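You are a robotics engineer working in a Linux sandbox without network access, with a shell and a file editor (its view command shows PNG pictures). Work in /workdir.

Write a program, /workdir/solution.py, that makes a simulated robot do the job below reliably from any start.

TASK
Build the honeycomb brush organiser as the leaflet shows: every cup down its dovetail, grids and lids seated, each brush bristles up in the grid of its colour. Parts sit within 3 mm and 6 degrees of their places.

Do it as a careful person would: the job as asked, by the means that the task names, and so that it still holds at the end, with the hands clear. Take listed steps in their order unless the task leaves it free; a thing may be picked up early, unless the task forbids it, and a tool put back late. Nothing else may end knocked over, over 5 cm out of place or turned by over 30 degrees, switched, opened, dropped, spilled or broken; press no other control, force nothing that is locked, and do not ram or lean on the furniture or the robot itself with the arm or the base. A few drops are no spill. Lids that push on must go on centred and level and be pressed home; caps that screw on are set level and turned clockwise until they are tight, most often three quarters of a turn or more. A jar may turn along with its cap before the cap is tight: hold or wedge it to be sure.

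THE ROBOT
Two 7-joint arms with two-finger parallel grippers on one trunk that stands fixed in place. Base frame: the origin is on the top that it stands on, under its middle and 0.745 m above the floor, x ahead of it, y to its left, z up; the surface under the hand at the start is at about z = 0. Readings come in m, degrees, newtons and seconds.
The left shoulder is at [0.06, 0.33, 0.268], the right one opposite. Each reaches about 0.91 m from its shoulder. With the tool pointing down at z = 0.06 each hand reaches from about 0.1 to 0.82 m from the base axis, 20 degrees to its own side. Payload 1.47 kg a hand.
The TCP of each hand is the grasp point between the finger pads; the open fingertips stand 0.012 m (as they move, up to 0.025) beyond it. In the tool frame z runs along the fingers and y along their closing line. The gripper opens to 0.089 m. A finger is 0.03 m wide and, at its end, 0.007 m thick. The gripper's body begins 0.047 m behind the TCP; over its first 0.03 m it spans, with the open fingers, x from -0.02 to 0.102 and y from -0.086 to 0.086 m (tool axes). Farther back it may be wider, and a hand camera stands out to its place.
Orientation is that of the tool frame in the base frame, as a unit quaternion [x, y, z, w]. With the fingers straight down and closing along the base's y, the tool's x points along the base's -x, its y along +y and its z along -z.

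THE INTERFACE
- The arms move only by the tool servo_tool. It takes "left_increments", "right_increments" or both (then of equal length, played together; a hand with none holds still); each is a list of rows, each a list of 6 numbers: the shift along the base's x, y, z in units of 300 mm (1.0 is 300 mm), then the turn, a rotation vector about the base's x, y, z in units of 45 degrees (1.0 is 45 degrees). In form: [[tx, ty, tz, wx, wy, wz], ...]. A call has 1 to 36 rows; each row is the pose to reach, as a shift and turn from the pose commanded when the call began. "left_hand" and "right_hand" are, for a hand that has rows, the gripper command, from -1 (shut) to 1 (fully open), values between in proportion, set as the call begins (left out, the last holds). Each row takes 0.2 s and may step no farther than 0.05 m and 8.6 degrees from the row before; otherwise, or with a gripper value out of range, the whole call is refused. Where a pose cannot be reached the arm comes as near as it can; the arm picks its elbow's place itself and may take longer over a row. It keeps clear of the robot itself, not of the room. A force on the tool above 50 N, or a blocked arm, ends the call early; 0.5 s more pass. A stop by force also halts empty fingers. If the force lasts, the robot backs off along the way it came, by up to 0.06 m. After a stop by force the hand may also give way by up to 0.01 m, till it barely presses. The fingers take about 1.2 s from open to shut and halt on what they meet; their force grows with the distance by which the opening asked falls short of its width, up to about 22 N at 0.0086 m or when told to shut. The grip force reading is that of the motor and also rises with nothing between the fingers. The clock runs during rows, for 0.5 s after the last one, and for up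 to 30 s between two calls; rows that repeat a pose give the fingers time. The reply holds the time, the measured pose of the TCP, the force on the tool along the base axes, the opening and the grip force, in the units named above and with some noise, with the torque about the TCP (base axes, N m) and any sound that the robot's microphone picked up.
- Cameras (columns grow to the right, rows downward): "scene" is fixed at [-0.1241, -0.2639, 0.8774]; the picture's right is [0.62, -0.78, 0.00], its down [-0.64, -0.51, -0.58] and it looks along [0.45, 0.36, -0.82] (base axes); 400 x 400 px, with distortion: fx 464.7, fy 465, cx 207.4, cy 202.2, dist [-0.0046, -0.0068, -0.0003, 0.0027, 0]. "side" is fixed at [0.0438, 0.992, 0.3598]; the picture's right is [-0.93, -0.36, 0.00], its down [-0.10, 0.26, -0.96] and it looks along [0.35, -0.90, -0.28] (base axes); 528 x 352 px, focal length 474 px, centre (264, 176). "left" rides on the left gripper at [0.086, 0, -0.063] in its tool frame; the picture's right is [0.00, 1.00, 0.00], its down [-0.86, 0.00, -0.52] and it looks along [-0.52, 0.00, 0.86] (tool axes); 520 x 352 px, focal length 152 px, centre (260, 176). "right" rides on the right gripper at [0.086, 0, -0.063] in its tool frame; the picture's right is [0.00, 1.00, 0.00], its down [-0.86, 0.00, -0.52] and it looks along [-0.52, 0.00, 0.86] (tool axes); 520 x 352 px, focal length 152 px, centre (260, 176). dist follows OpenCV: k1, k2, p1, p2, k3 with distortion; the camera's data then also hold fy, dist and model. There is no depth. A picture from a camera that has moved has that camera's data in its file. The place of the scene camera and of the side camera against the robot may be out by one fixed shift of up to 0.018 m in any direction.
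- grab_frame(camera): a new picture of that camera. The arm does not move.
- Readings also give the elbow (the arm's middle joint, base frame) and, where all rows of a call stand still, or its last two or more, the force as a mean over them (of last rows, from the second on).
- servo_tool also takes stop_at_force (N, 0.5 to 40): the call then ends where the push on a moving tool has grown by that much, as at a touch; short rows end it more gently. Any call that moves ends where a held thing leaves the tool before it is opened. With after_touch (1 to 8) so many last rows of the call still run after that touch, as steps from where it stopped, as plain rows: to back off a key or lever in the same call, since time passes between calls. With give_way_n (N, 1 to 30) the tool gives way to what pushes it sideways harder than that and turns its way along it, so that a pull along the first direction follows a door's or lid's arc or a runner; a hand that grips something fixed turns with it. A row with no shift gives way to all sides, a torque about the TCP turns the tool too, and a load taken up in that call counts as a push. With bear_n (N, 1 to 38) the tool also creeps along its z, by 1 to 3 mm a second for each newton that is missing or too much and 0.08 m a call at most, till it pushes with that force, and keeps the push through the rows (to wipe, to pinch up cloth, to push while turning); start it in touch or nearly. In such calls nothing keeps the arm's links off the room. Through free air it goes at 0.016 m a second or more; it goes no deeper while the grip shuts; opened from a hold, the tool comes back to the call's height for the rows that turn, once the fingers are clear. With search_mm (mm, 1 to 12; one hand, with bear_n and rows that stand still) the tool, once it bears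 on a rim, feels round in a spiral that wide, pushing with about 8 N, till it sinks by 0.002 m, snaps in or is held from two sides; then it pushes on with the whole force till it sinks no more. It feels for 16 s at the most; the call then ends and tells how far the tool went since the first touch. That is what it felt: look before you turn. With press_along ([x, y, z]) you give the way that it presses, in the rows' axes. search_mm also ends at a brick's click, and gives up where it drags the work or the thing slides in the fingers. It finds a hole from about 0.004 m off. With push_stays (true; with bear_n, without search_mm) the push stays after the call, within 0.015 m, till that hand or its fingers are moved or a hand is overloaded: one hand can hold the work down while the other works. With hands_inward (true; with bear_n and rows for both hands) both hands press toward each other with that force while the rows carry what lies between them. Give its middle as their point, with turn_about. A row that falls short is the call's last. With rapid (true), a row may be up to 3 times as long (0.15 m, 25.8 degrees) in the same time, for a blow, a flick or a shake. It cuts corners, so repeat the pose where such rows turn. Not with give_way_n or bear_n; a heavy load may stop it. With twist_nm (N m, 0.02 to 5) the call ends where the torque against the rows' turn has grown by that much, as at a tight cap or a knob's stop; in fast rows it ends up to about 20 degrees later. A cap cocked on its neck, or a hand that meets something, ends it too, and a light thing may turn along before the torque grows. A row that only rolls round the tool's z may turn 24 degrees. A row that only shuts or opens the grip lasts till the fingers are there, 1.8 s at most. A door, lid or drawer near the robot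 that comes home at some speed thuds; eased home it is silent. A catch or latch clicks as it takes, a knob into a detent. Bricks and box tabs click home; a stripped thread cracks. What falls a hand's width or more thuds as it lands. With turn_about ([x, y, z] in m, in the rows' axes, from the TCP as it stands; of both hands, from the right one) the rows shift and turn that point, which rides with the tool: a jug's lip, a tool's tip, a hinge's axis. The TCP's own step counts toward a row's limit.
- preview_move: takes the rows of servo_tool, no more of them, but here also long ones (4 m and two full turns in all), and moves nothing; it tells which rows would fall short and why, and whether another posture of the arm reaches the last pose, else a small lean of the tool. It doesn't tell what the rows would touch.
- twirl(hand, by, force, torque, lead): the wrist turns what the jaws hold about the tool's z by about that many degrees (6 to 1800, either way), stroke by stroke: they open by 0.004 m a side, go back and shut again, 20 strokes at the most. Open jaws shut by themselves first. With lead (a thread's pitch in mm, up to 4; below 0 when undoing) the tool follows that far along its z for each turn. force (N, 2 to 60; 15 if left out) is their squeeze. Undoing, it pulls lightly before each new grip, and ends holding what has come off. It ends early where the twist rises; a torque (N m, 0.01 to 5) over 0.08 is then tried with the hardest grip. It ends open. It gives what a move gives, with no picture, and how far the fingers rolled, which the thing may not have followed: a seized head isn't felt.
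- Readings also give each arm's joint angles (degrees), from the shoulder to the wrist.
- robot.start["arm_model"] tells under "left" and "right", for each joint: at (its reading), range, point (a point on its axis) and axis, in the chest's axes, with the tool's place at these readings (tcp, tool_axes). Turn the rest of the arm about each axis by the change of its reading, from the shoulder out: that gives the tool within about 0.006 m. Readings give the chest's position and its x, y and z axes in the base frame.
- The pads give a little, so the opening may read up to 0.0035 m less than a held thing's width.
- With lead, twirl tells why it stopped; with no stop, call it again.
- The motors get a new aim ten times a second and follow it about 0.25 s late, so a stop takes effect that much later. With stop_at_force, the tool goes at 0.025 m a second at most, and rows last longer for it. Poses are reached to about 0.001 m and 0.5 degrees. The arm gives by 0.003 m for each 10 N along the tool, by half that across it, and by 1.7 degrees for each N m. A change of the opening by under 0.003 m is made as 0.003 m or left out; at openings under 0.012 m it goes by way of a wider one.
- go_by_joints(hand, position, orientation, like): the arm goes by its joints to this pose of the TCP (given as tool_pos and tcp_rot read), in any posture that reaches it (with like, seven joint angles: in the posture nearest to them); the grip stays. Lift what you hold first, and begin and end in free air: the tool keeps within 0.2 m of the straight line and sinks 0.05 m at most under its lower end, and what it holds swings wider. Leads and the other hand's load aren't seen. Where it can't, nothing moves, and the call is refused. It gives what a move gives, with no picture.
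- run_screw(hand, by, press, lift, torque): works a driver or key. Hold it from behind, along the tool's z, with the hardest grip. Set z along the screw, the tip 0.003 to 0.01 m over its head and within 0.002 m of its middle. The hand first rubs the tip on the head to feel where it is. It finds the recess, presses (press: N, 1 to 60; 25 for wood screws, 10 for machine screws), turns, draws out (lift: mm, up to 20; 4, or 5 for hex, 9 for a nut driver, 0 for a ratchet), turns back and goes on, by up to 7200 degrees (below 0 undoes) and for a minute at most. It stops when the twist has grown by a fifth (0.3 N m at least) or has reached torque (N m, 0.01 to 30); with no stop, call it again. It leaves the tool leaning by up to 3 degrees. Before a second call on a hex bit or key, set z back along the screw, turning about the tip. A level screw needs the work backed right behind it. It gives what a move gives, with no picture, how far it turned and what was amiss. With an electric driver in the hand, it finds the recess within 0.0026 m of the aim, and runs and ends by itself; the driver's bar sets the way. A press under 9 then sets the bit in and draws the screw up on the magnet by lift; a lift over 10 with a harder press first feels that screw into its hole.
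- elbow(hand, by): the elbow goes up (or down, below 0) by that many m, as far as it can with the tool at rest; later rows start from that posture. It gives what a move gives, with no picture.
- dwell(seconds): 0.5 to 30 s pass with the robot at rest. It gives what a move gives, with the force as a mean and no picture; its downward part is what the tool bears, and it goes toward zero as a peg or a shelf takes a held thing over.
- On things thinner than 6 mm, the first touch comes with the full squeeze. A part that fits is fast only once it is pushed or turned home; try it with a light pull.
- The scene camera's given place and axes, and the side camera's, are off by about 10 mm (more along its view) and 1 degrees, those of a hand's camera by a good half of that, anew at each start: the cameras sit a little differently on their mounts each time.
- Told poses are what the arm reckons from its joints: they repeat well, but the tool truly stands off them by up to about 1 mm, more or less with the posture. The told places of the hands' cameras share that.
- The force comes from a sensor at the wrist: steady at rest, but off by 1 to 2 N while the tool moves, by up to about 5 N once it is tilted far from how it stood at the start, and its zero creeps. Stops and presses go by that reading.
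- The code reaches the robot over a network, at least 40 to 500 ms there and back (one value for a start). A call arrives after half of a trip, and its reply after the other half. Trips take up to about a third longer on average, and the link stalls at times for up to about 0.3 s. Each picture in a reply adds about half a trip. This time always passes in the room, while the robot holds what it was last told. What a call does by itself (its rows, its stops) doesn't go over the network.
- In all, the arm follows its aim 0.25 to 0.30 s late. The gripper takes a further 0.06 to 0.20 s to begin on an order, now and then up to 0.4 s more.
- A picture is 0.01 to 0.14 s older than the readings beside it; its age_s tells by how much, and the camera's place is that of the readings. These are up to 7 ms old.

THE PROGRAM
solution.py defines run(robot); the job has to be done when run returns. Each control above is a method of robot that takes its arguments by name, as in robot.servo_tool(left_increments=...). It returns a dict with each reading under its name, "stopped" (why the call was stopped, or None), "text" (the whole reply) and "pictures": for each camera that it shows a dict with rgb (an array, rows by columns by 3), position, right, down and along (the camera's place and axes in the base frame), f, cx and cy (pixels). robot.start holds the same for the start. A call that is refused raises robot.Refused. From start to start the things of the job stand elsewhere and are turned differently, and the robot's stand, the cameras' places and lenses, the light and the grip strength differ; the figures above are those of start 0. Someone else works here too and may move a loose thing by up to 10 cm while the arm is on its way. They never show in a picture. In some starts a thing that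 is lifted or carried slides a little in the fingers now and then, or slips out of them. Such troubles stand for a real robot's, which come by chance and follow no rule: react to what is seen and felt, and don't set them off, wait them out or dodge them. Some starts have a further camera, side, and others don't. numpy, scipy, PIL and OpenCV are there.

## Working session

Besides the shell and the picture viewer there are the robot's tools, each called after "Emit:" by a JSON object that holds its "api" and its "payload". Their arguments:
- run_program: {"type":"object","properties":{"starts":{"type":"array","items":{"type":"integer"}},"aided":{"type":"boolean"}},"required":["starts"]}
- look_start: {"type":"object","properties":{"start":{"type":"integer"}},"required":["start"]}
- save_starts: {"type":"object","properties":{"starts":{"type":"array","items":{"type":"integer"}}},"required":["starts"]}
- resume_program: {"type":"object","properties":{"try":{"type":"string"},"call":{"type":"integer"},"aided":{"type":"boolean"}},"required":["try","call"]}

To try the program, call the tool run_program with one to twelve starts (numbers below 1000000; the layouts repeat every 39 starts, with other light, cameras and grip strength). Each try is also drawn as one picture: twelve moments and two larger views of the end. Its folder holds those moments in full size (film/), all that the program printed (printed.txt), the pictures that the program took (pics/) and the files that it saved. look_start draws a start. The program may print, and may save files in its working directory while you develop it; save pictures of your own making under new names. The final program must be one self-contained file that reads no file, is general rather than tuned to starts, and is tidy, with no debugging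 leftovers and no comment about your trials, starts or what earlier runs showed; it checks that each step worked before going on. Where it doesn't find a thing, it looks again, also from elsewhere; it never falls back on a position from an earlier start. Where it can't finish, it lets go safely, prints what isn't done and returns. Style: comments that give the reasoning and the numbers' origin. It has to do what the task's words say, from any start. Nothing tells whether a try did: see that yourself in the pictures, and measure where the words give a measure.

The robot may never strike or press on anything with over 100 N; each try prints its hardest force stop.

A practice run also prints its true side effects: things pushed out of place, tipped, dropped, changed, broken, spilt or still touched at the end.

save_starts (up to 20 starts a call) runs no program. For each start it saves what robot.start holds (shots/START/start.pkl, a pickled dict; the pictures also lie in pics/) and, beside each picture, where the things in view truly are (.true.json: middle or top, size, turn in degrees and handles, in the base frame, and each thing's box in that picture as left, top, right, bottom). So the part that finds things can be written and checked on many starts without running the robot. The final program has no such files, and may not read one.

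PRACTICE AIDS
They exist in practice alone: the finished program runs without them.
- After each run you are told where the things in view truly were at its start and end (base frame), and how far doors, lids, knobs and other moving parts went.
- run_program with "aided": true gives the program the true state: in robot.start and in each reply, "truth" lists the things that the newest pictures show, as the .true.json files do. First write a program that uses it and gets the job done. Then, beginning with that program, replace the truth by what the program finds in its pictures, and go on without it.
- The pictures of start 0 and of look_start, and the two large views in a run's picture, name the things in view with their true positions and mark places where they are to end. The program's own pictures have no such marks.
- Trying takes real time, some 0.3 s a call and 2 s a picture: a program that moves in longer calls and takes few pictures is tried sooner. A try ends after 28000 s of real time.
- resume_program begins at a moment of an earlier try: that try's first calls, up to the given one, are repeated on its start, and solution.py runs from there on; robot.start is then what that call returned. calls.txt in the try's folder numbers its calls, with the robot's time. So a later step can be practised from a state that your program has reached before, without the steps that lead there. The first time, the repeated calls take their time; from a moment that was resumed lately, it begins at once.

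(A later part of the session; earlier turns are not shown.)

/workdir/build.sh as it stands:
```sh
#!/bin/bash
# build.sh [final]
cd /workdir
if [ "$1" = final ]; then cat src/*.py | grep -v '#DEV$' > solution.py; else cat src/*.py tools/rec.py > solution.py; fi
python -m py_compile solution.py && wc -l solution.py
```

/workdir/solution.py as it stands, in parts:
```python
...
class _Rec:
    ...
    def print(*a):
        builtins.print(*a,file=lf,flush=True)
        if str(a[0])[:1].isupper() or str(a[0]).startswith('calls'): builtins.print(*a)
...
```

Emit:
{"api": "run_program", "payload": {"starts": [139,182,142,110,94,121,126,128,80,98]}}

```text
start 139: the program ran to its end; ended at 901 s after 592 calls; force stops 0; side effects: none; picture: runs/031_start139/film.png
truly, at the start (base frame, m): honeycomb stand middle [0.364, 0.211, 0.036], turned 90.0 degrees; tall hexagon cup middle [0.345, 0.308, 0.034], turned -162.0 degrees; black brush grid middle [0.389, 0.017, 0.022], turned -9.0 degrees; black eye brush middle [0.365, -0.066, 0.088], turned -90.0 degrees; black eye brush middle [0.408, -0.111, 0.088], turned -90.0 degrees; black eye brush middle [0.365, -0.156, 0.088], turned -90.0 degrees; tall hexagon cup middle [0.388, 0.4, 0.054], turned -174.0 degrees; purple brush grid middle [0.314, 0.007, 0.022], turned -6.0 degrees; purple cheek brush middle [0.408, -0.066, 0.088], turned -90.0 degrees; purple cheek brush middle [0.365, -0.111, 0.088], turned -90.0 degrees; purple cheek brush middle [0.408, -0.156, 0.088], turned -90.0 degrees; medium hexagon cup middle [0.291, 0.571, 0.043], turned 111.0 degrees; hexagon lid middle [0.222, 0.0, 0.022], turned 4.0 degrees; medium hexagon cup middle [0.302, 0.486, 0.043], turned 77.0 degrees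; hexagon lid middle [0.225, -0.082, 0.022], turned 73.0 degrees; low hexagon cup middle [0.208, 0.593, 0.029], turned -142.0 degrees
truly, at the end (base frame, m): honeycomb stand middle [0.364, 0.211, 0.036], turned 90.0 degrees; tall hexagon cup middle [0.407, 0.187, 0.058], turned -29.0 degrees; black brush grid middle [0.409, 0.237, 0.109], turned 30.0 degrees; black eye brush middle [0.396, 0.237, 0.096], turned -67.0 degrees; black eye brush middle [0.415, 0.248, 0.096], turned -117.0 degrees; black eye brush middle [0.416, 0.225, 0.096], turned -75.0 degrees; tall hexagon cup middle [0.407, 0.236, 0.058], turned 30.0 degrees; purple brush grid middle [0.409, 0.185, 0.109], turned 32.0 degrees; purple cheek brush middle [0.397, 0.184, 0.096], turned -75.0 degrees; purple cheek brush middle [0.415, 0.196, 0.096], turned -90.0 degrees; purple cheek brush middle [0.416, 0.174, 0.096], turned -58.0 degrees; medium hexagon cup middle [0.364, 0.261, 0.047], turned 91.0 degrees; hexagon lid middle [0.317, 0.185, 0.065], turned 29.0 degrees; medium hexagon cup middle [0.364, 0.162, 0.047], turned -90.0 degrees; hexagon lid middle [0.364, 0.264, 0.087], turned 151.0 degrees; low hexagon cup middle [0.32, 0.236, 0.036], turned 150.0 degrees
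Setback: the tall is not between the fingers.
Setback: the left hand was stopped on its way.
The part has slipped out of the fingers.
Done: all 18 parts are in their places.
calls 592 sim 900.8 real 1357 cpu 104

start 182: the program ran to its end; ended at 759 s after 550 calls; force stops 0; side effects: none; picture: runs/031_start182/film.png
truly, at the start (base frame, m): honeycomb stand middle [0.294, 0.098, 0.036], turned -118.0 degrees; tall hexagon cup middle [0.182, 0.27, 0.054], turned 92.0 degrees; black brush grid middle [0.343, -0.117, 0.022], turned -96.0 degrees; black eye brush middle [0.316, -0.181, 0.088], turned -96.0 degrees; black eye brush middle [0.354, -0.23, 0.088], turned -96.0 degrees; black eye brush middle [0.306, -0.27, 0.088], turned -96.0 degrees; tall hexagon cup middle [0.414, 0.281, 0.05], turned -141.0 degrees; purple brush grid middle [0.272, -0.135, 0.022], turned -96.0 degrees; purple cheek brush middle [0.358, -0.185, 0.088], turned -96.0 degrees; purple cheek brush middle [0.311, -0.225, 0.088], turned -96.0 degrees; purple cheek brush middle [0.349, -0.275, 0.088], turned -96.0 degrees; medium hexagon cup middle [0.229, 0.361, 0.043], turned 1.0 degrees; hexagon lid middle [0.189, -0.085, 0.022], turned 129.0 degrees; medium hexagon cup middle [0.299, 0.466, 0.043], turned 93.0 degrees; hexagon lid middle [0.159, -0.176, 0.019], turned -81.0 degrees; low hexagon cup middle [0.179, 0.45, 0.032], turned 124.0 degrees
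truly, at the end (base frame, m): honeycomb stand middle [0.294, 0.099, 0.036], turned -117.0 degrees; tall hexagon cup middle [0.344, 0.101, 0.058], turned 2.0 degrees; black brush grid middle [0.346, 0.1, 0.109], turned -118.0 degrees; black eye brush middle [0.335, 0.107, 0.096], turned -78.0 degrees; black eye brush middle [0.357, 0.108, 0.096], turned -124.0 degrees; black eye brush middle [0.346, 0.087, 0.096], turned -64.0 degrees; tall hexagon cup middle [0.321, 0.057, 0.058], turned -56.0 degrees; purple brush grid middle [0.324, 0.054, 0.109], turned -115.0 degrees; purple cheek brush middle [0.312, 0.06, 0.096], turned -64.0 degrees; purple cheek brush middle [0.325, 0.041, 0.096], turned -94.0 degrees; purple cheek brush middle [0.335, 0.063, 0.096], turned -63.0 degrees; medium hexagon cup middle [0.317, 0.143, 0.047], turned 63.0 degrees; hexagon lid middle [0.265, 0.143, 0.065], turned -177.0 degrees; medium hexagon cup middle [0.271, 0.055, 0.047], turned -117.0 degrees; hexagon lid middle [0.318, 0.146, 0.087], turned -58.0 degrees; low hexagon cup middle [0.245, 0.097, 0.036], turned -178.0 degrees
Setback: the left arm cannot swing there: it found no way there; nothing moved.
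Setback: the right hand cannot get down to the stand.
Done: all 18 parts are in their places.
calls 545 sim 758.6 real 1177 cpu 88

start 142: the program ran to its end; ended at 775 s after 518 calls; force stops 0; side effects: none; picture: runs/031_start142/film.png
truly, at the start (base frame, m): honeycomb stand middle [0.3, 0.2, 0.036], turned -90.0 degrees; tall hexagon cup middle [0.224, 0.355, 0.054], turned 122.0 degrees; black brush grid middle [0.341, 0.055, 0.019], turned -100.0 degrees; black eye brush middle [0.365, -0.066, 0.088], turned -90.0 degrees; black eye brush middle [0.408, -0.111, 0.088], turned -90.0 degrees; black eye brush middle [0.365, -0.156, 0.088], turned -90.0 degrees; tall hexagon cup middle [0.484, 0.354, 0.044], turned 100.0 degrees; purple brush grid middle [0.317, -0.025, 0.022], turned -90.0 degrees; purple cheek brush middle [0.408, -0.066, 0.088], turned -90.0 degrees; purple cheek brush middle [0.365, -0.111, 0.088], turned -90.0 degrees; purple cheek brush middle [0.408, -0.156, 0.088], turned -90.0 degrees; medium hexagon cup middle [0.198, 0.534, 0.04], turned -176.0 degrees; hexagon lid middle [0.21, 0.03, 0.02], turned 88.0 degrees; medium hexagon cup middle [0.382, 0.475, 0.043], turned -12.0 degrees; hexagon lid middle [0.25, -0.075, 0.022], turned -90.0 degrees; low hexagon cup middle [0.32, 0.581, 0.032], turned 14.0 degrees
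truly, at the end (base frame, m): honeycomb stand middle [0.3, 0.2, 0.036], turned -90.0 degrees; tall hexagon cup middle [0.343, 0.175, 0.058], turned -29.0 degrees; black brush grid middle [0.345, 0.226, 0.109], turned -92.0 degrees; black eye brush middle [0.333, 0.227, 0.096], turned -45.0 degrees; black eye brush middle [0.351, 0.215, 0.096], turned -166.0 degrees; black eye brush middle [0.353, 0.237, 0.096], turned -91.0 degrees; tall hexagon cup middle [0.343, 0.224, 0.058], turned 30.0 degrees; purple brush grid middle [0.345, 0.173, 0.109], turned -90.0 degrees; purple cheek brush middle [0.352, 0.185, 0.096], turned -150.0 degrees; purple cheek brush middle [0.331, 0.173, 0.096], turned -60.0 degrees; purple cheek brush middle [0.351, 0.162, 0.096], turned 120.0 degrees; medium hexagon cup middle [0.3, 0.15, 0.047], turned -90.0 degrees; hexagon lid middle [0.301, 0.253, 0.087], turned 150.0 degrees; medium hexagon cup middle [0.3, 0.249, 0.047], turned 90.0 degrees; hexagon lid middle [0.255, 0.228, 0.065], turned -31.0 degrees; low hexagon cup middle [0.256, 0.175, 0.036], turned -150.0 degrees
Done: all 18 parts are in their places.
calls 518 sim 774.7 real 1185 cpu 88

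start 110: the program ran to its end; ended at 859 s after 540 calls; force stops 0; side effects: none; picture: runs/031_start110/film.png
truly, at the start (base frame, m): honeycomb stand middle [0.403, 0.211, 0.036], turned 92.0 degrees; tall hexagon cup middle [0.308, 0.356, 0.054], turned 83.0 degrees; black brush grid middle [0.389, 0.047, 0.022], turned -168.0 degrees; black eye brush middle [0.358, -0.063, 0.088], turned -86.0 degrees; black eye brush middle [0.403, -0.105, 0.088], turned -86.0 degrees; black eye brush middle [0.363, -0.153, 0.088], turned -86.0 degrees; tall hexagon cup middle [0.4, 0.381, 0.054], turned 155.0 degrees; purple brush grid middle [0.307, -0.026, 0.022], turned -86.0 degrees; purple cheek brush middle [0.4, -0.06, 0.088], turned -86.0 degrees; purple cheek brush middle [0.361, -0.108, 0.088], turned -86.0 degrees; purple cheek brush middle [0.406, -0.15, 0.088], turned -86.0 degrees; medium hexagon cup middle [0.274, 0.461, 0.043], turned 8.0 degrees; hexagon lid middle [0.222, 0.015, 0.022], turned -159.0 degrees; medium hexagon cup middle [0.38, 0.476, 0.043], turned -172.0 degrees; hexagon lid middle [0.243, -0.08, 0.022], turned -86.0 degrees; low hexagon cup middle [0.298, 0.57, 0.032], turned 93.0 degrees
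truly, at the end (base frame, m): honeycomb stand middle [0.403, 0.212, 0.036], turned 92.0 degrees; tall hexagon cup middle [0.448, 0.189, 0.058], turned -27.0 degrees; black brush grid middle [0.447, 0.24, 0.109], turned -86.0 degrees; black eye brush middle [0.454, 0.23, 0.096], turned -99.0 degrees; black eye brush middle [0.434, 0.239, 0.096], turned -37.0 degrees; black eye brush middle [0.453, 0.253, 0.096], turned -90.0 degrees; tall hexagon cup middle [0.445, 0.239, 0.058], turned 34.0 degrees; purple brush grid middle [0.452, 0.187, 0.109], turned -87.0 degrees; purple cheek brush middle [0.458, 0.2, 0.096], turned -64.0 degrees; purple cheek brush middle [0.459, 0.176, 0.096], turned -9.0 degrees; purple cheek brush middle [0.439, 0.187, 0.096], turned 23.0 degrees; medium hexagon cup middle [0.404, 0.162, 0.047], turned -88.0 degrees; hexagon lid middle [0.358, 0.185, 0.065], turned -87.0 degrees; medium hexagon cup middle [0.402, 0.261, 0.047], turned 92.0 degrees; hexagon lid middle [0.356, 0.237, 0.065], turned -28.0 degrees; low hexagon cup middle [0.359, 0.236, 0.036], turned 151.0 degrees
Done: all 18 parts are in their places.
calls 540 sim 858.8 real 1350 cpu 78

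start 94: the program ran to its end; ended at 966 s after 613 calls; force stops 0; side effects: none; picture: runs/031_start94/film.png
truly, at the start (base frame, m): honeycomb stand middle [0.257, 0.224, 0.036], turned -11.0 degrees; tall hexagon cup middle [0.3, 0.4, 0.054], turned -9.0 degrees; black brush grid middle [0.359, 0.056, 0.019], turned -47.0 degrees; black eye brush middle [0.365, -0.066, 0.088], turned -90.0 degrees; black eye brush middle [0.408, -0.111, 0.088], turned -90.0 degrees; black eye brush middle [0.365, -0.156, 0.088], turned -90.0 degrees; tall hexagon cup middle [0.376, 0.405, 0.054], turned 170.0 degrees; purple brush grid middle [0.317, -0.025, 0.022], turned -90.0 degrees; purple cheek brush middle [0.408, -0.066, 0.088], turned -90.0 degrees; purple cheek brush middle [0.365, -0.111, 0.088], turned -90.0 degrees; purple cheek brush middle [0.408, -0.156, 0.088], turned -90.0 degrees; medium hexagon cup middle [0.284, 0.499, 0.043], turned -10.0 degrees; hexagon lid middle [0.232, 0.057, 0.018], turned -166.0 degrees; medium hexagon cup middle [0.389, 0.482, 0.043], turned 170.0 degrees; hexagon lid middle [0.25, -0.075, 0.022], turned -90.0 degrees; low hexagon cup middle [0.236, 0.6, 0.03], turned 109.0 degrees
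truly, at the end (base frame, m): honeycomb stand middle [0.257, 0.224, 0.036], turned -11.0 degrees; tall hexagon cup middle [0.305, 0.214, 0.058], turned -11.0 degrees; black brush grid middle [0.291, 0.264, 0.109], turned -71.0 degrees; black eye brush middle [0.279, 0.259, 0.096], turned -23.0 degrees; black eye brush middle [0.3, 0.255, 0.096], turned -159.0 degrees; black eye brush middle [0.293, 0.277, 0.096], turned -76.0 degrees; tall hexagon cup middle [0.29, 0.261, 0.058], turned 49.0 degrees; purple brush grid middle [0.309, 0.214, 0.109], turned -69.0 degrees; purple cheek brush middle [0.312, 0.227, 0.096], turned -125.0 degrees; purple cheek brush middle [0.297, 0.209, 0.096], turned -42.0 degrees; purple cheek brush middle [0.319, 0.205, 0.096], turned 151.0 degrees; medium hexagon cup middle [0.273, 0.177, 0.047], turned -71.0 degrees; hexagon lid middle [0.206, 0.235, 0.065], turned -133.0 degrees; medium hexagon cup middle [0.241, 0.271, 0.047], turned 108.0 degrees; hexagon lid middle [0.222, 0.185, 0.065], turned -12.0 degrees; low hexagon cup middle [0.224, 0.187, 0.036], turned -133.0 degrees
Setback: the left arm cannot swing there: it found no way there; nothing moved.
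Setback: the left arm cannot swing there: it found no way there; nothing moved.
Setback: the part or its place has shifted.
Done: all 18 parts are in their places.
calls 607 sim 966.2 real 1564 cpu 176

start 121: the program ran to its end; ended at 896 s after 561 calls; force stops 0; side effects: none; picture: runs/031_start121/film.png
truly, at the start (base frame, m): honeycomb stand middle [0.201, 0.187, 0.036], turned 172.0 degrees; tall hexagon cup middle [0.225, 0.356, 0.046], turned -91.0 degrees; black brush grid middle [0.382, 0.155, 0.014], turned 12.0 degrees; black eye brush middle [0.365, -0.066, 0.088], turned -90.0 degrees; black eye brush middle [0.408, -0.111, 0.088], turned -90.0 degrees; black eye brush middle [0.365, -0.156, 0.088], turned -90.0 degrees; tall hexagon cup middle [0.409, 0.308, 0.024], turned -173.0 degrees; purple brush grid middle [0.317, -0.025, 0.022], turned -90.0 degrees; purple cheek brush middle [0.408, -0.066, 0.088], turned -90.0 degrees; purple cheek brush middle [0.365, -0.111, 0.088], turned -90.0 degrees; purple cheek brush middle [0.408, -0.156, 0.088], turned -90.0 degrees; medium hexagon cup middle [0.228, 0.471, 0.04], turned -170.0 degrees; hexagon lid middle [0.157, 0.03, 0.014], turned 31.0 degrees; medium hexagon cup middle [0.409, 0.519, 0.043], turned 130.0 degrees; hexagon lid middle [0.25, -0.075, 0.022], turned -90.0 degrees; low hexagon cup middle [0.309, 0.589, 0.032], turned -29.0 degrees
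truly, at the end (base frame, m): honeycomb stand middle [0.201, 0.187, 0.036], turned 172.0 degrees; tall hexagon cup middle [0.25, 0.18, 0.058], turned -8.0 degrees; black brush grid middle [0.232, 0.23, 0.109], turned 53.0 degrees; black eye brush middle [0.22, 0.224, 0.096], turned -24.0 degrees; black eye brush middle [0.242, 0.221, 0.096], turned -145.0 degrees; black eye brush middle [0.233, 0.243, 0.096], turned -111.0 degrees; tall hexagon cup middle [0.231, 0.227, 0.058], turned 53.0 degrees; purple brush grid middle [0.253, 0.18, 0.109], turned -66.0 degrees; purple cheek brush middle [0.254, 0.193, 0.096], turned -125.0 degrees; purple cheek brush middle [0.241, 0.175, 0.096], turned -37.0 degrees; purple cheek brush middle [0.263, 0.173, 0.096], turned 2.0 degrees; medium hexagon cup middle [0.182, 0.234, 0.047], turned 112.0 degrees; hexagon lid middle [0.181, 0.237, 0.087], turned 52.0 degrees; medium hexagon cup middle [0.22, 0.141, 0.047], turned -67.0 degrees; hexagon lid middle [0.149, 0.194, 0.065], turned -68.0 degrees; low hexagon cup middle [0.152, 0.194, 0.036], turned 172.0 degrees
Setback: the left arm cannot swing there: it found no way there; nothing moved.
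Done: all 18 parts are in their places.
calls 558 sim 895.4 real 1360 cpu 109

start 126: the program ran to its end; ended at 1228 s after 652 calls; force stops 0; side effects: none; picture: runs/031_start126/film.png
truly, at the start (base frame, m): honeycomb stand middle [0.211, 0.188, 0.036], turned -170.0 degrees; tall hexagon cup middle [0.223, 0.385, 0.054], turned -79.0 degrees; black brush grid middle [0.37, 0.008, 0.022], turned -26.0 degrees; black eye brush middle [0.365, -0.066, 0.088], turned -90.0 degrees; black eye brush middle [0.408, -0.111, 0.088], turned -90.0 degrees; black eye brush middle [0.365, -0.156, 0.088], turned -90.0 degrees; tall hexagon cup middle [0.476, 0.406, 0.043], turned -101.0 degrees; purple brush grid middle [0.37, 0.158, 0.014], turned 110.0 degrees; purple cheek brush middle [0.408, -0.066, 0.088], turned -90.0 degrees; purple cheek brush middle [0.365, -0.111, 0.088], turned -90.0 degrees; purple cheek brush middle [0.408, -0.156, 0.088], turned -90.0 degrees; medium hexagon cup middle [0.278, 0.475, 0.043], turned -96.0 degrees; hexagon lid middle [0.211, 0.016, 0.02], turned 119.0 degrees; medium hexagon cup middle [0.366, 0.484, 0.043], turned -177.0 degrees; hexagon lid middle [0.25, -0.075, 0.022], turned -90.0 degrees; low hexagon cup middle [0.238, 0.583, 0.032], turned 12.0 degrees
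truly, at the end (base frame, m): honeycomb stand middle [0.211, 0.188, 0.036], turned -170.0 degrees; tall hexagon cup middle [0.26, 0.196, 0.058], turned 9.0 degrees; black brush grid middle [0.263, 0.196, 0.109], turned 10.0 degrees; black eye brush middle [0.251, 0.2, 0.096], turned -47.0 degrees; black eye brush middle [0.273, 0.206, 0.096], turned -139.0 degrees; black eye brush middle [0.265, 0.184, 0.096], turned 40.0 degrees; tall hexagon cup middle [0.242, 0.149, 0.058], turned -51.0 degrees; purple brush grid middle [0.243, 0.147, 0.109], turned 129.0 degrees; purple cheek brush middle [0.254, 0.155, 0.096], turned 175.0 degrees; purple cheek brush middle [0.232, 0.152, 0.096], turned -78.0 degrees; purple cheek brush middle [0.245, 0.134, 0.096], turned -36.0 degrees; medium hexagon cup middle [0.229, 0.234, 0.047], turned 67.0 degrees; hexagon lid middle [0.16, 0.179, 0.065], turned 130.0 degrees; medium hexagon cup middle [0.194, 0.141, 0.047], turned -110.0 degrees; hexagon lid middle [0.178, 0.228, 0.065], turned -51.0 degrees; low hexagon cup middle [0.162, 0.179, 0.036], turned -170.0 degrees
Setback: the low does not go down into its place.
Setback: the part or its place has shifted.
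Done: all 18 parts are in their places.
calls 651 sim 1228.1 real 1810 cpu 184

start 128: the program ran to its end; ended at 774 s after 558 calls; force stops 0; side effects: none; picture: runs/031_start128/film.png
truly, at the start (base frame, m): honeycomb stand middle [0.322, 0.224, 0.036], turned -18.0 degrees; tall hexagon cup middle [0.23, 0.359, 0.024], turned -166.0 degrees; black brush grid middle [0.385, 0.05, 0.022], turned -90.0 degrees; black eye brush middle [0.365, -0.016, 0.088], turned -90.0 degrees; black eye brush middle [0.408, -0.061, 0.088], turned -90.0 degrees; black eye brush middle [0.365, -0.106, 0.088], turned -90.0 degrees; tall hexagon cup middle [0.413, 0.447, 0.054], turned -10.0 degrees; purple brush grid middle [0.317, 0.025, 0.022], turned -90.0 degrees; purple cheek brush middle [0.408, -0.016, 0.088], turned -90.0 degrees; purple cheek brush middle [0.365, -0.061, 0.088], turned -90.0 degrees; purple cheek brush middle [0.408, -0.106, 0.088], turned -90.0 degrees; medium hexagon cup middle [0.433, 0.625, 0.041], turned -24.0 degrees; hexagon lid middle [0.25, 0.055, 0.022], turned -90.0 degrees; medium hexagon cup middle [0.373, 0.538, 0.043], turned -175.0 degrees; hexagon lid middle [0.25, -0.025, 0.022], turned -90.0 degrees; low hexagon cup middle [0.216, 0.627, 0.032], turned 82.0 degrees
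truly, at the end (base frame, m): honeycomb stand middle [0.322, 0.224, 0.036], turned -18.0 degrees; tall hexagon cup middle [0.369, 0.209, 0.058], turned -17.0 degrees; black brush grid middle [0.359, 0.259, 0.109], turned -77.0 degrees; black eye brush middle [0.368, 0.25, 0.096], turned -137.0 degrees; black eye brush middle [0.363, 0.271, 0.096], turned -104.0 degrees; black eye brush middle [0.346, 0.256, 0.096], turned -69.0 degrees; tall hexagon cup middle [0.358, 0.257, 0.058], turned 43.0 degrees; purple brush grid middle [0.372, 0.207, 0.109], turned -76.0 degrees; purple cheek brush middle [0.376, 0.22, 0.096], turned -142.0 degrees; purple cheek brush middle [0.382, 0.197, 0.096], turned -32.0 degrees; purple cheek brush middle [0.36, 0.204, 0.096], turned -62.0 degrees; medium hexagon cup middle [0.333, 0.175, 0.047], turned -77.0 degrees; hexagon lid middle [0.283, 0.188, 0.065], turned -18.0 degrees; medium hexagon cup middle [0.312, 0.273, 0.047], turned 102.0 degrees; hexagon lid middle [0.311, 0.276, 0.087], turned -20.0 degrees; low hexagon cup middle [0.285, 0.19, 0.036], turned -138.0 degrees
Setback: the part or its place has shifted.
Setback: the part or its place has shifted.
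Done: all 18 parts are in their places.
calls 558 sim 774.4 real 1261 cpu 99

start 80: the program ran to its end; ended at 887 s after 562 calls; force stops 0; side effects: none; picture: runs/031_start80/film.png
truly, at the start (base frame, m): honeycomb stand middle [0.28, 0.212, 0.036], turned 173.0 degrees; tall hexagon cup middle [0.294, 0.383, 0.054], turned -64.0 degrees; black brush grid middle [0.4, 0.007, 0.022], turned 156.0 degrees; black eye brush middle [0.365, -0.066, 0.088], turned -90.0 degrees; black eye brush middle [0.408, -0.111, 0.088], turned -90.0 degrees; black eye brush middle [0.365, -0.156, 0.088], turned -90.0 degrees; tall hexagon cup middle [0.398, 0.371, 0.054], turned -147.0 degrees; purple brush grid middle [0.301, -0.006, 0.022], turned 0.0 degrees; purple cheek brush middle [0.408, -0.066, 0.088], turned -90.0 degrees; purple cheek brush middle [0.365, -0.111, 0.088], turned -90.0 degrees; purple cheek brush middle [0.408, -0.156, 0.088], turned -90.0 degrees; medium hexagon cup middle [0.273, 0.464, 0.043], turned 3.0 degrees; hexagon lid middle [0.219, 0.015, 0.022], turned 4.0 degrees; medium hexagon cup middle [0.409, 0.504, 0.043], turned -36.0 degrees; hexagon lid middle [0.25, -0.075, 0.022], turned -90.0 degrees; low hexagon cup middle [0.282, 0.581, 0.032], turned -81.0 degrees
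truly, at the end (base frame, m): honeycomb stand middle [0.28, 0.212, 0.036], turned 173.0 degrees; tall hexagon cup middle [0.329, 0.206, 0.058], turned -6.0 degrees; black brush grid middle [0.31, 0.255, 0.109], turned 174.0 degrees; black eye brush middle [0.298, 0.249, 0.096], turned -35.0 degrees; black eye brush middle [0.321, 0.247, 0.096], turned -154.0 degrees; black eye brush middle [0.311, 0.267, 0.096], turned -65.0 degrees; tall hexagon cup middle [0.309, 0.252, 0.058], turned 54.0 degrees; purple brush grid middle [0.332, 0.206, 0.109], turned 56.0 degrees; purple cheek brush middle [0.333, 0.22, 0.096], turned -80.0 degrees; purple cheek brush middle [0.321, 0.201, 0.096], turned -37.0 degrees; purple cheek brush middle [0.343, 0.2, 0.096], turned 127.0 degrees; medium hexagon cup middle [0.301, 0.166, 0.047], turned -65.0 degrees; hexagon lid middle [0.258, 0.261, 0.087], turned 53.0 degrees; medium hexagon cup middle [0.259, 0.258, 0.047], turned 115.0 degrees; hexagon lid middle [0.227, 0.218, 0.065], turned -67.0 degrees; low hexagon cup middle [0.23, 0.218, 0.036], turned 173.0 degrees
Setback: the purple grid is not where it was.
Done: all 18 parts are in their places.
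calls 562 sim 886.5 real 1341 cpu 86

start 98: the program ran to its end; ended at 777 s after 542 calls; force stops 0; side effects: none; picture: runs/031_start98/film.png
truly, at the start (base frame, m): honeycomb stand middle [0.286, 0.197, 0.036], turned 73.0 degrees; tall hexagon cup middle [0.27, 0.377, 0.054], turned 124.0 degrees; black brush grid middle [0.402, -0.004, 0.022], turned -65.0 degrees; black eye brush middle [0.359, -0.074, 0.088], turned -91.0 degrees; black eye brush middle [0.401, -0.12, 0.088], turned -91.0 degrees; black eye brush middle [0.356, -0.164, 0.088], turned -91.0 degrees; tall hexagon cup middle [0.398, 0.377, 0.054], turned 158.0 degrees; purple brush grid middle [0.312, -0.032, 0.022], turned -91.0 degrees; purple cheek brush middle [0.402, -0.075, 0.088], turned -91.0 degrees; purple cheek brush middle [0.358, -0.119, 0.088], turned -91.0 degrees; purple cheek brush middle [0.399, -0.165, 0.088], turned -91.0 degrees; medium hexagon cup middle [0.292, 0.481, 0.043], turned -7.0 degrees; hexagon lid middle [0.245, 0.0, 0.022], turned -91.0 degrees; medium hexagon cup middle [0.398, 0.467, 0.043], turned 173.0 degrees; hexagon lid middle [0.243, -0.08, 0.022], turned -91.0 degrees; low hexagon cup middle [0.303, 0.558, 0.032], turned -7.0 degrees
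truly, at the end (base frame, m): honeycomb stand middle [0.286, 0.197, 0.036], turned 73.0 degrees; tall hexagon cup middle [0.32, 0.161, 0.058], turned -46.0 degrees; black brush grid middle [0.337, 0.21, 0.109], turned -107.0 degrees; black eye brush middle [0.34, 0.197, 0.096], turned -16.0 degrees; black eye brush middle [0.347, 0.22, 0.096], turned -121.0 degrees; black eye brush middle [0.324, 0.213, 0.096], turned -175.0 degrees; tall hexagon cup middle [0.335, 0.209, 0.058], turned 13.0 degrees; purple brush grid middle [0.321, 0.159, 0.109], turned -106.0 degrees; purple cheek brush middle [0.308, 0.163, 0.096], turned -69.0 degrees; purple cheek brush middle [0.332, 0.168, 0.096], turned 28.0 degrees; purple cheek brush middle [0.324, 0.147, 0.096], turned -19.0 degrees; medium hexagon cup middle [0.271, 0.149, 0.047], turned -108.0 degrees; hexagon lid middle [0.235, 0.186, 0.065], turned -46.0 degrees; medium hexagon cup middle [0.301, 0.245, 0.047], turned 72.0 degrees; hexagon lid middle [0.25, 0.236, 0.065], turned -46.0 degrees; low hexagon cup middle [0.252, 0.234, 0.036], turned 133.0 degrees
Done: all 18 parts are in their places.
calls 541 sim 777.4 real 1188 cpu 84
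```

View /workdir/runs/031_start139/film.png

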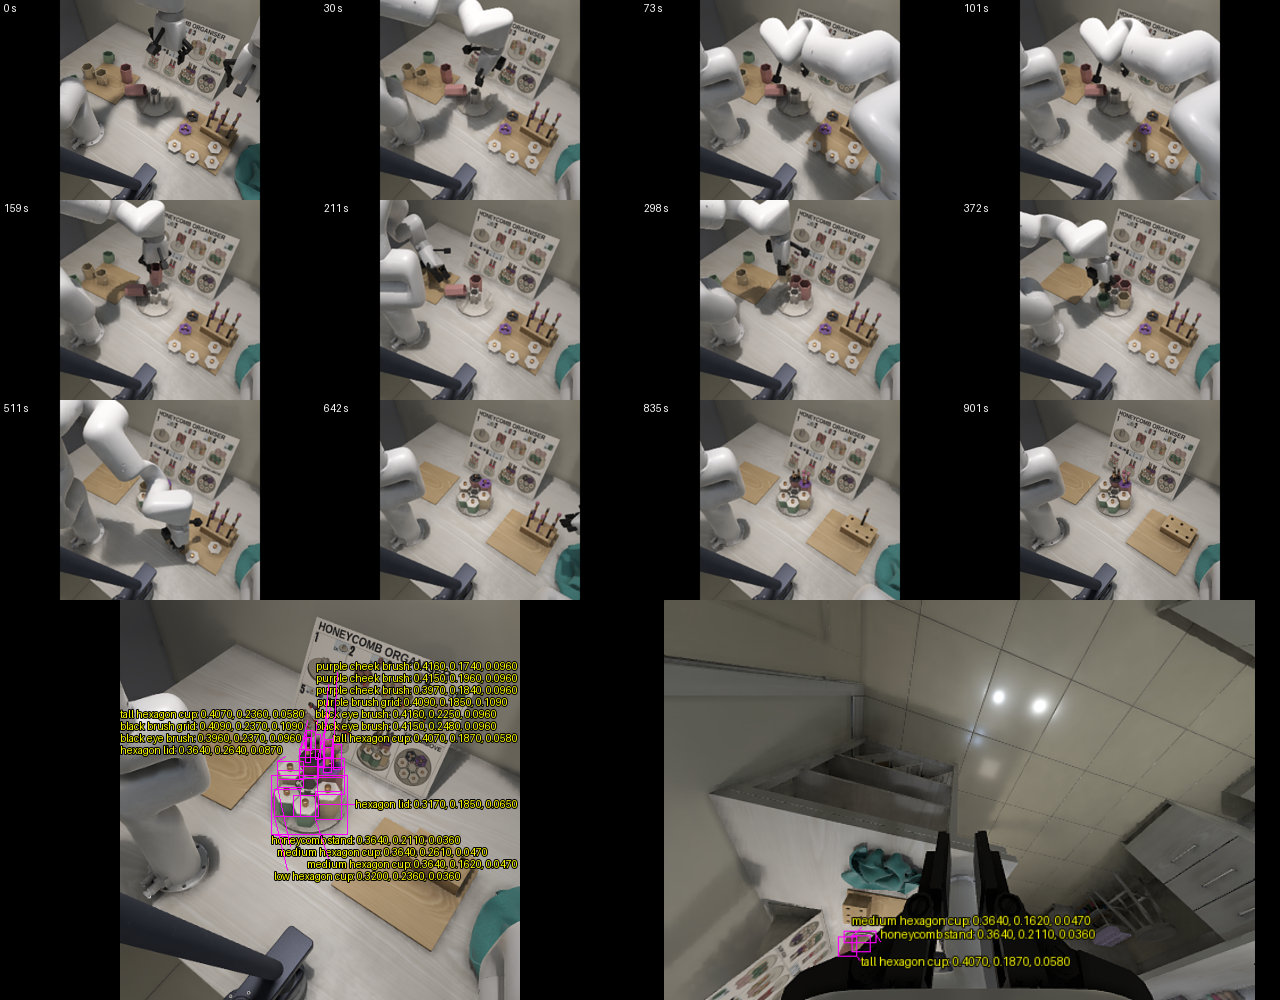

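```bash
cd /workdir; rm -rf src_bak_031; cp -r src src_bak_031; ./build.sh final; grep -nE "DEV|DEBUG|\blog\(|\bshow\(|\bdiff\(|truly|_tb|open\(|pickle|truth" solution.py; grep -niE "#.*(trial|start [0-9]|earlier run|layout|practice)" solution.py; awk 'length>130' solution.py | wc -l; grep -n "^import\|^from" solution.py
./py - <<'EOF'
import ast,builtins,re,random
src=open('/workdir/solution.py').read(); t=ast.parse(src)
defs=[n.name for n in ast.walk(t) if isinstance(n,(ast.FunctionDef,ast.ClassDef))]+[x.id for n in t.body if isinstance(n,ast.Assign) for y in n.targets for x in ast.walk(y) if isinstance(x,ast.Name)]
print('unused',[d for d in defs if len(re.findall(r'\b%s\b'%d,src))<2 and not d.startswith('__')])
bound=set(dir(builtins))|set(defs)|{n.id for n in ast.walk(t) if isinstance(n,ast.Name) and isinstance(n.ctx,ast.Store)}|{n.arg for n in ast.walk(t) if isinstance(n,ast.arg)}|{(a.asname or a.name) for n in ast.walk(t) if isinstance(n,(ast.Import,ast.ImportFrom)) for a in n.names}|{n.name for n in ast.walk(t) if isinstance(n,ast.ExceptHandler)}
print('undefined',{n.id for n in ast.walk(t) if isinstance(n,ast.Name)}-bound)
recent={22,26,25,32,16,4,9,11,2,20,23}
L=[l for l in range(39) if l not in recent]; random.shuffle(L)
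S=[l+39*random.randrange(20,20000) for l in L]; print(S); print(L)
EOF
md5sum solution.py
```

```text
2541 solution.py
574:            red, green, blue = cv2.split(np.log(cv2.GaussianBlur(self.rgb / white, (0, 0), 0.7) + 0.03))
0
8:import contextlib
9:import copy
10:import functools
11:import itertools
13:import cv2
14:import numpy as np
15:from scipy import ndimage, optimize, spatial
16:from scipy.sparse import csgraph
17:from scipy.spatial.transform import Rotation
unused ['run']
undefined set()
[378352, 149658, 461290, 462402, 76313, 414316, 89652, 590949, 321136, 333971, 35069, 642588, 17627, 516377, 628570, 100896, 777032, 477127, 362148, 671553, 386404, 511714, 129936, 380333, 300735, 203187, 82630, 638118]
[13, 15, 37, 18, 29, 19, 30, 21, 10, 14, 8, 24, 38, 17, 7, 3, 35, 1, 33, 12, 31, 34, 27, 5, 6, 36, 28, 0]
c369dc9aaf8f71dfe2bc0ef8637218d2  solution.py
```

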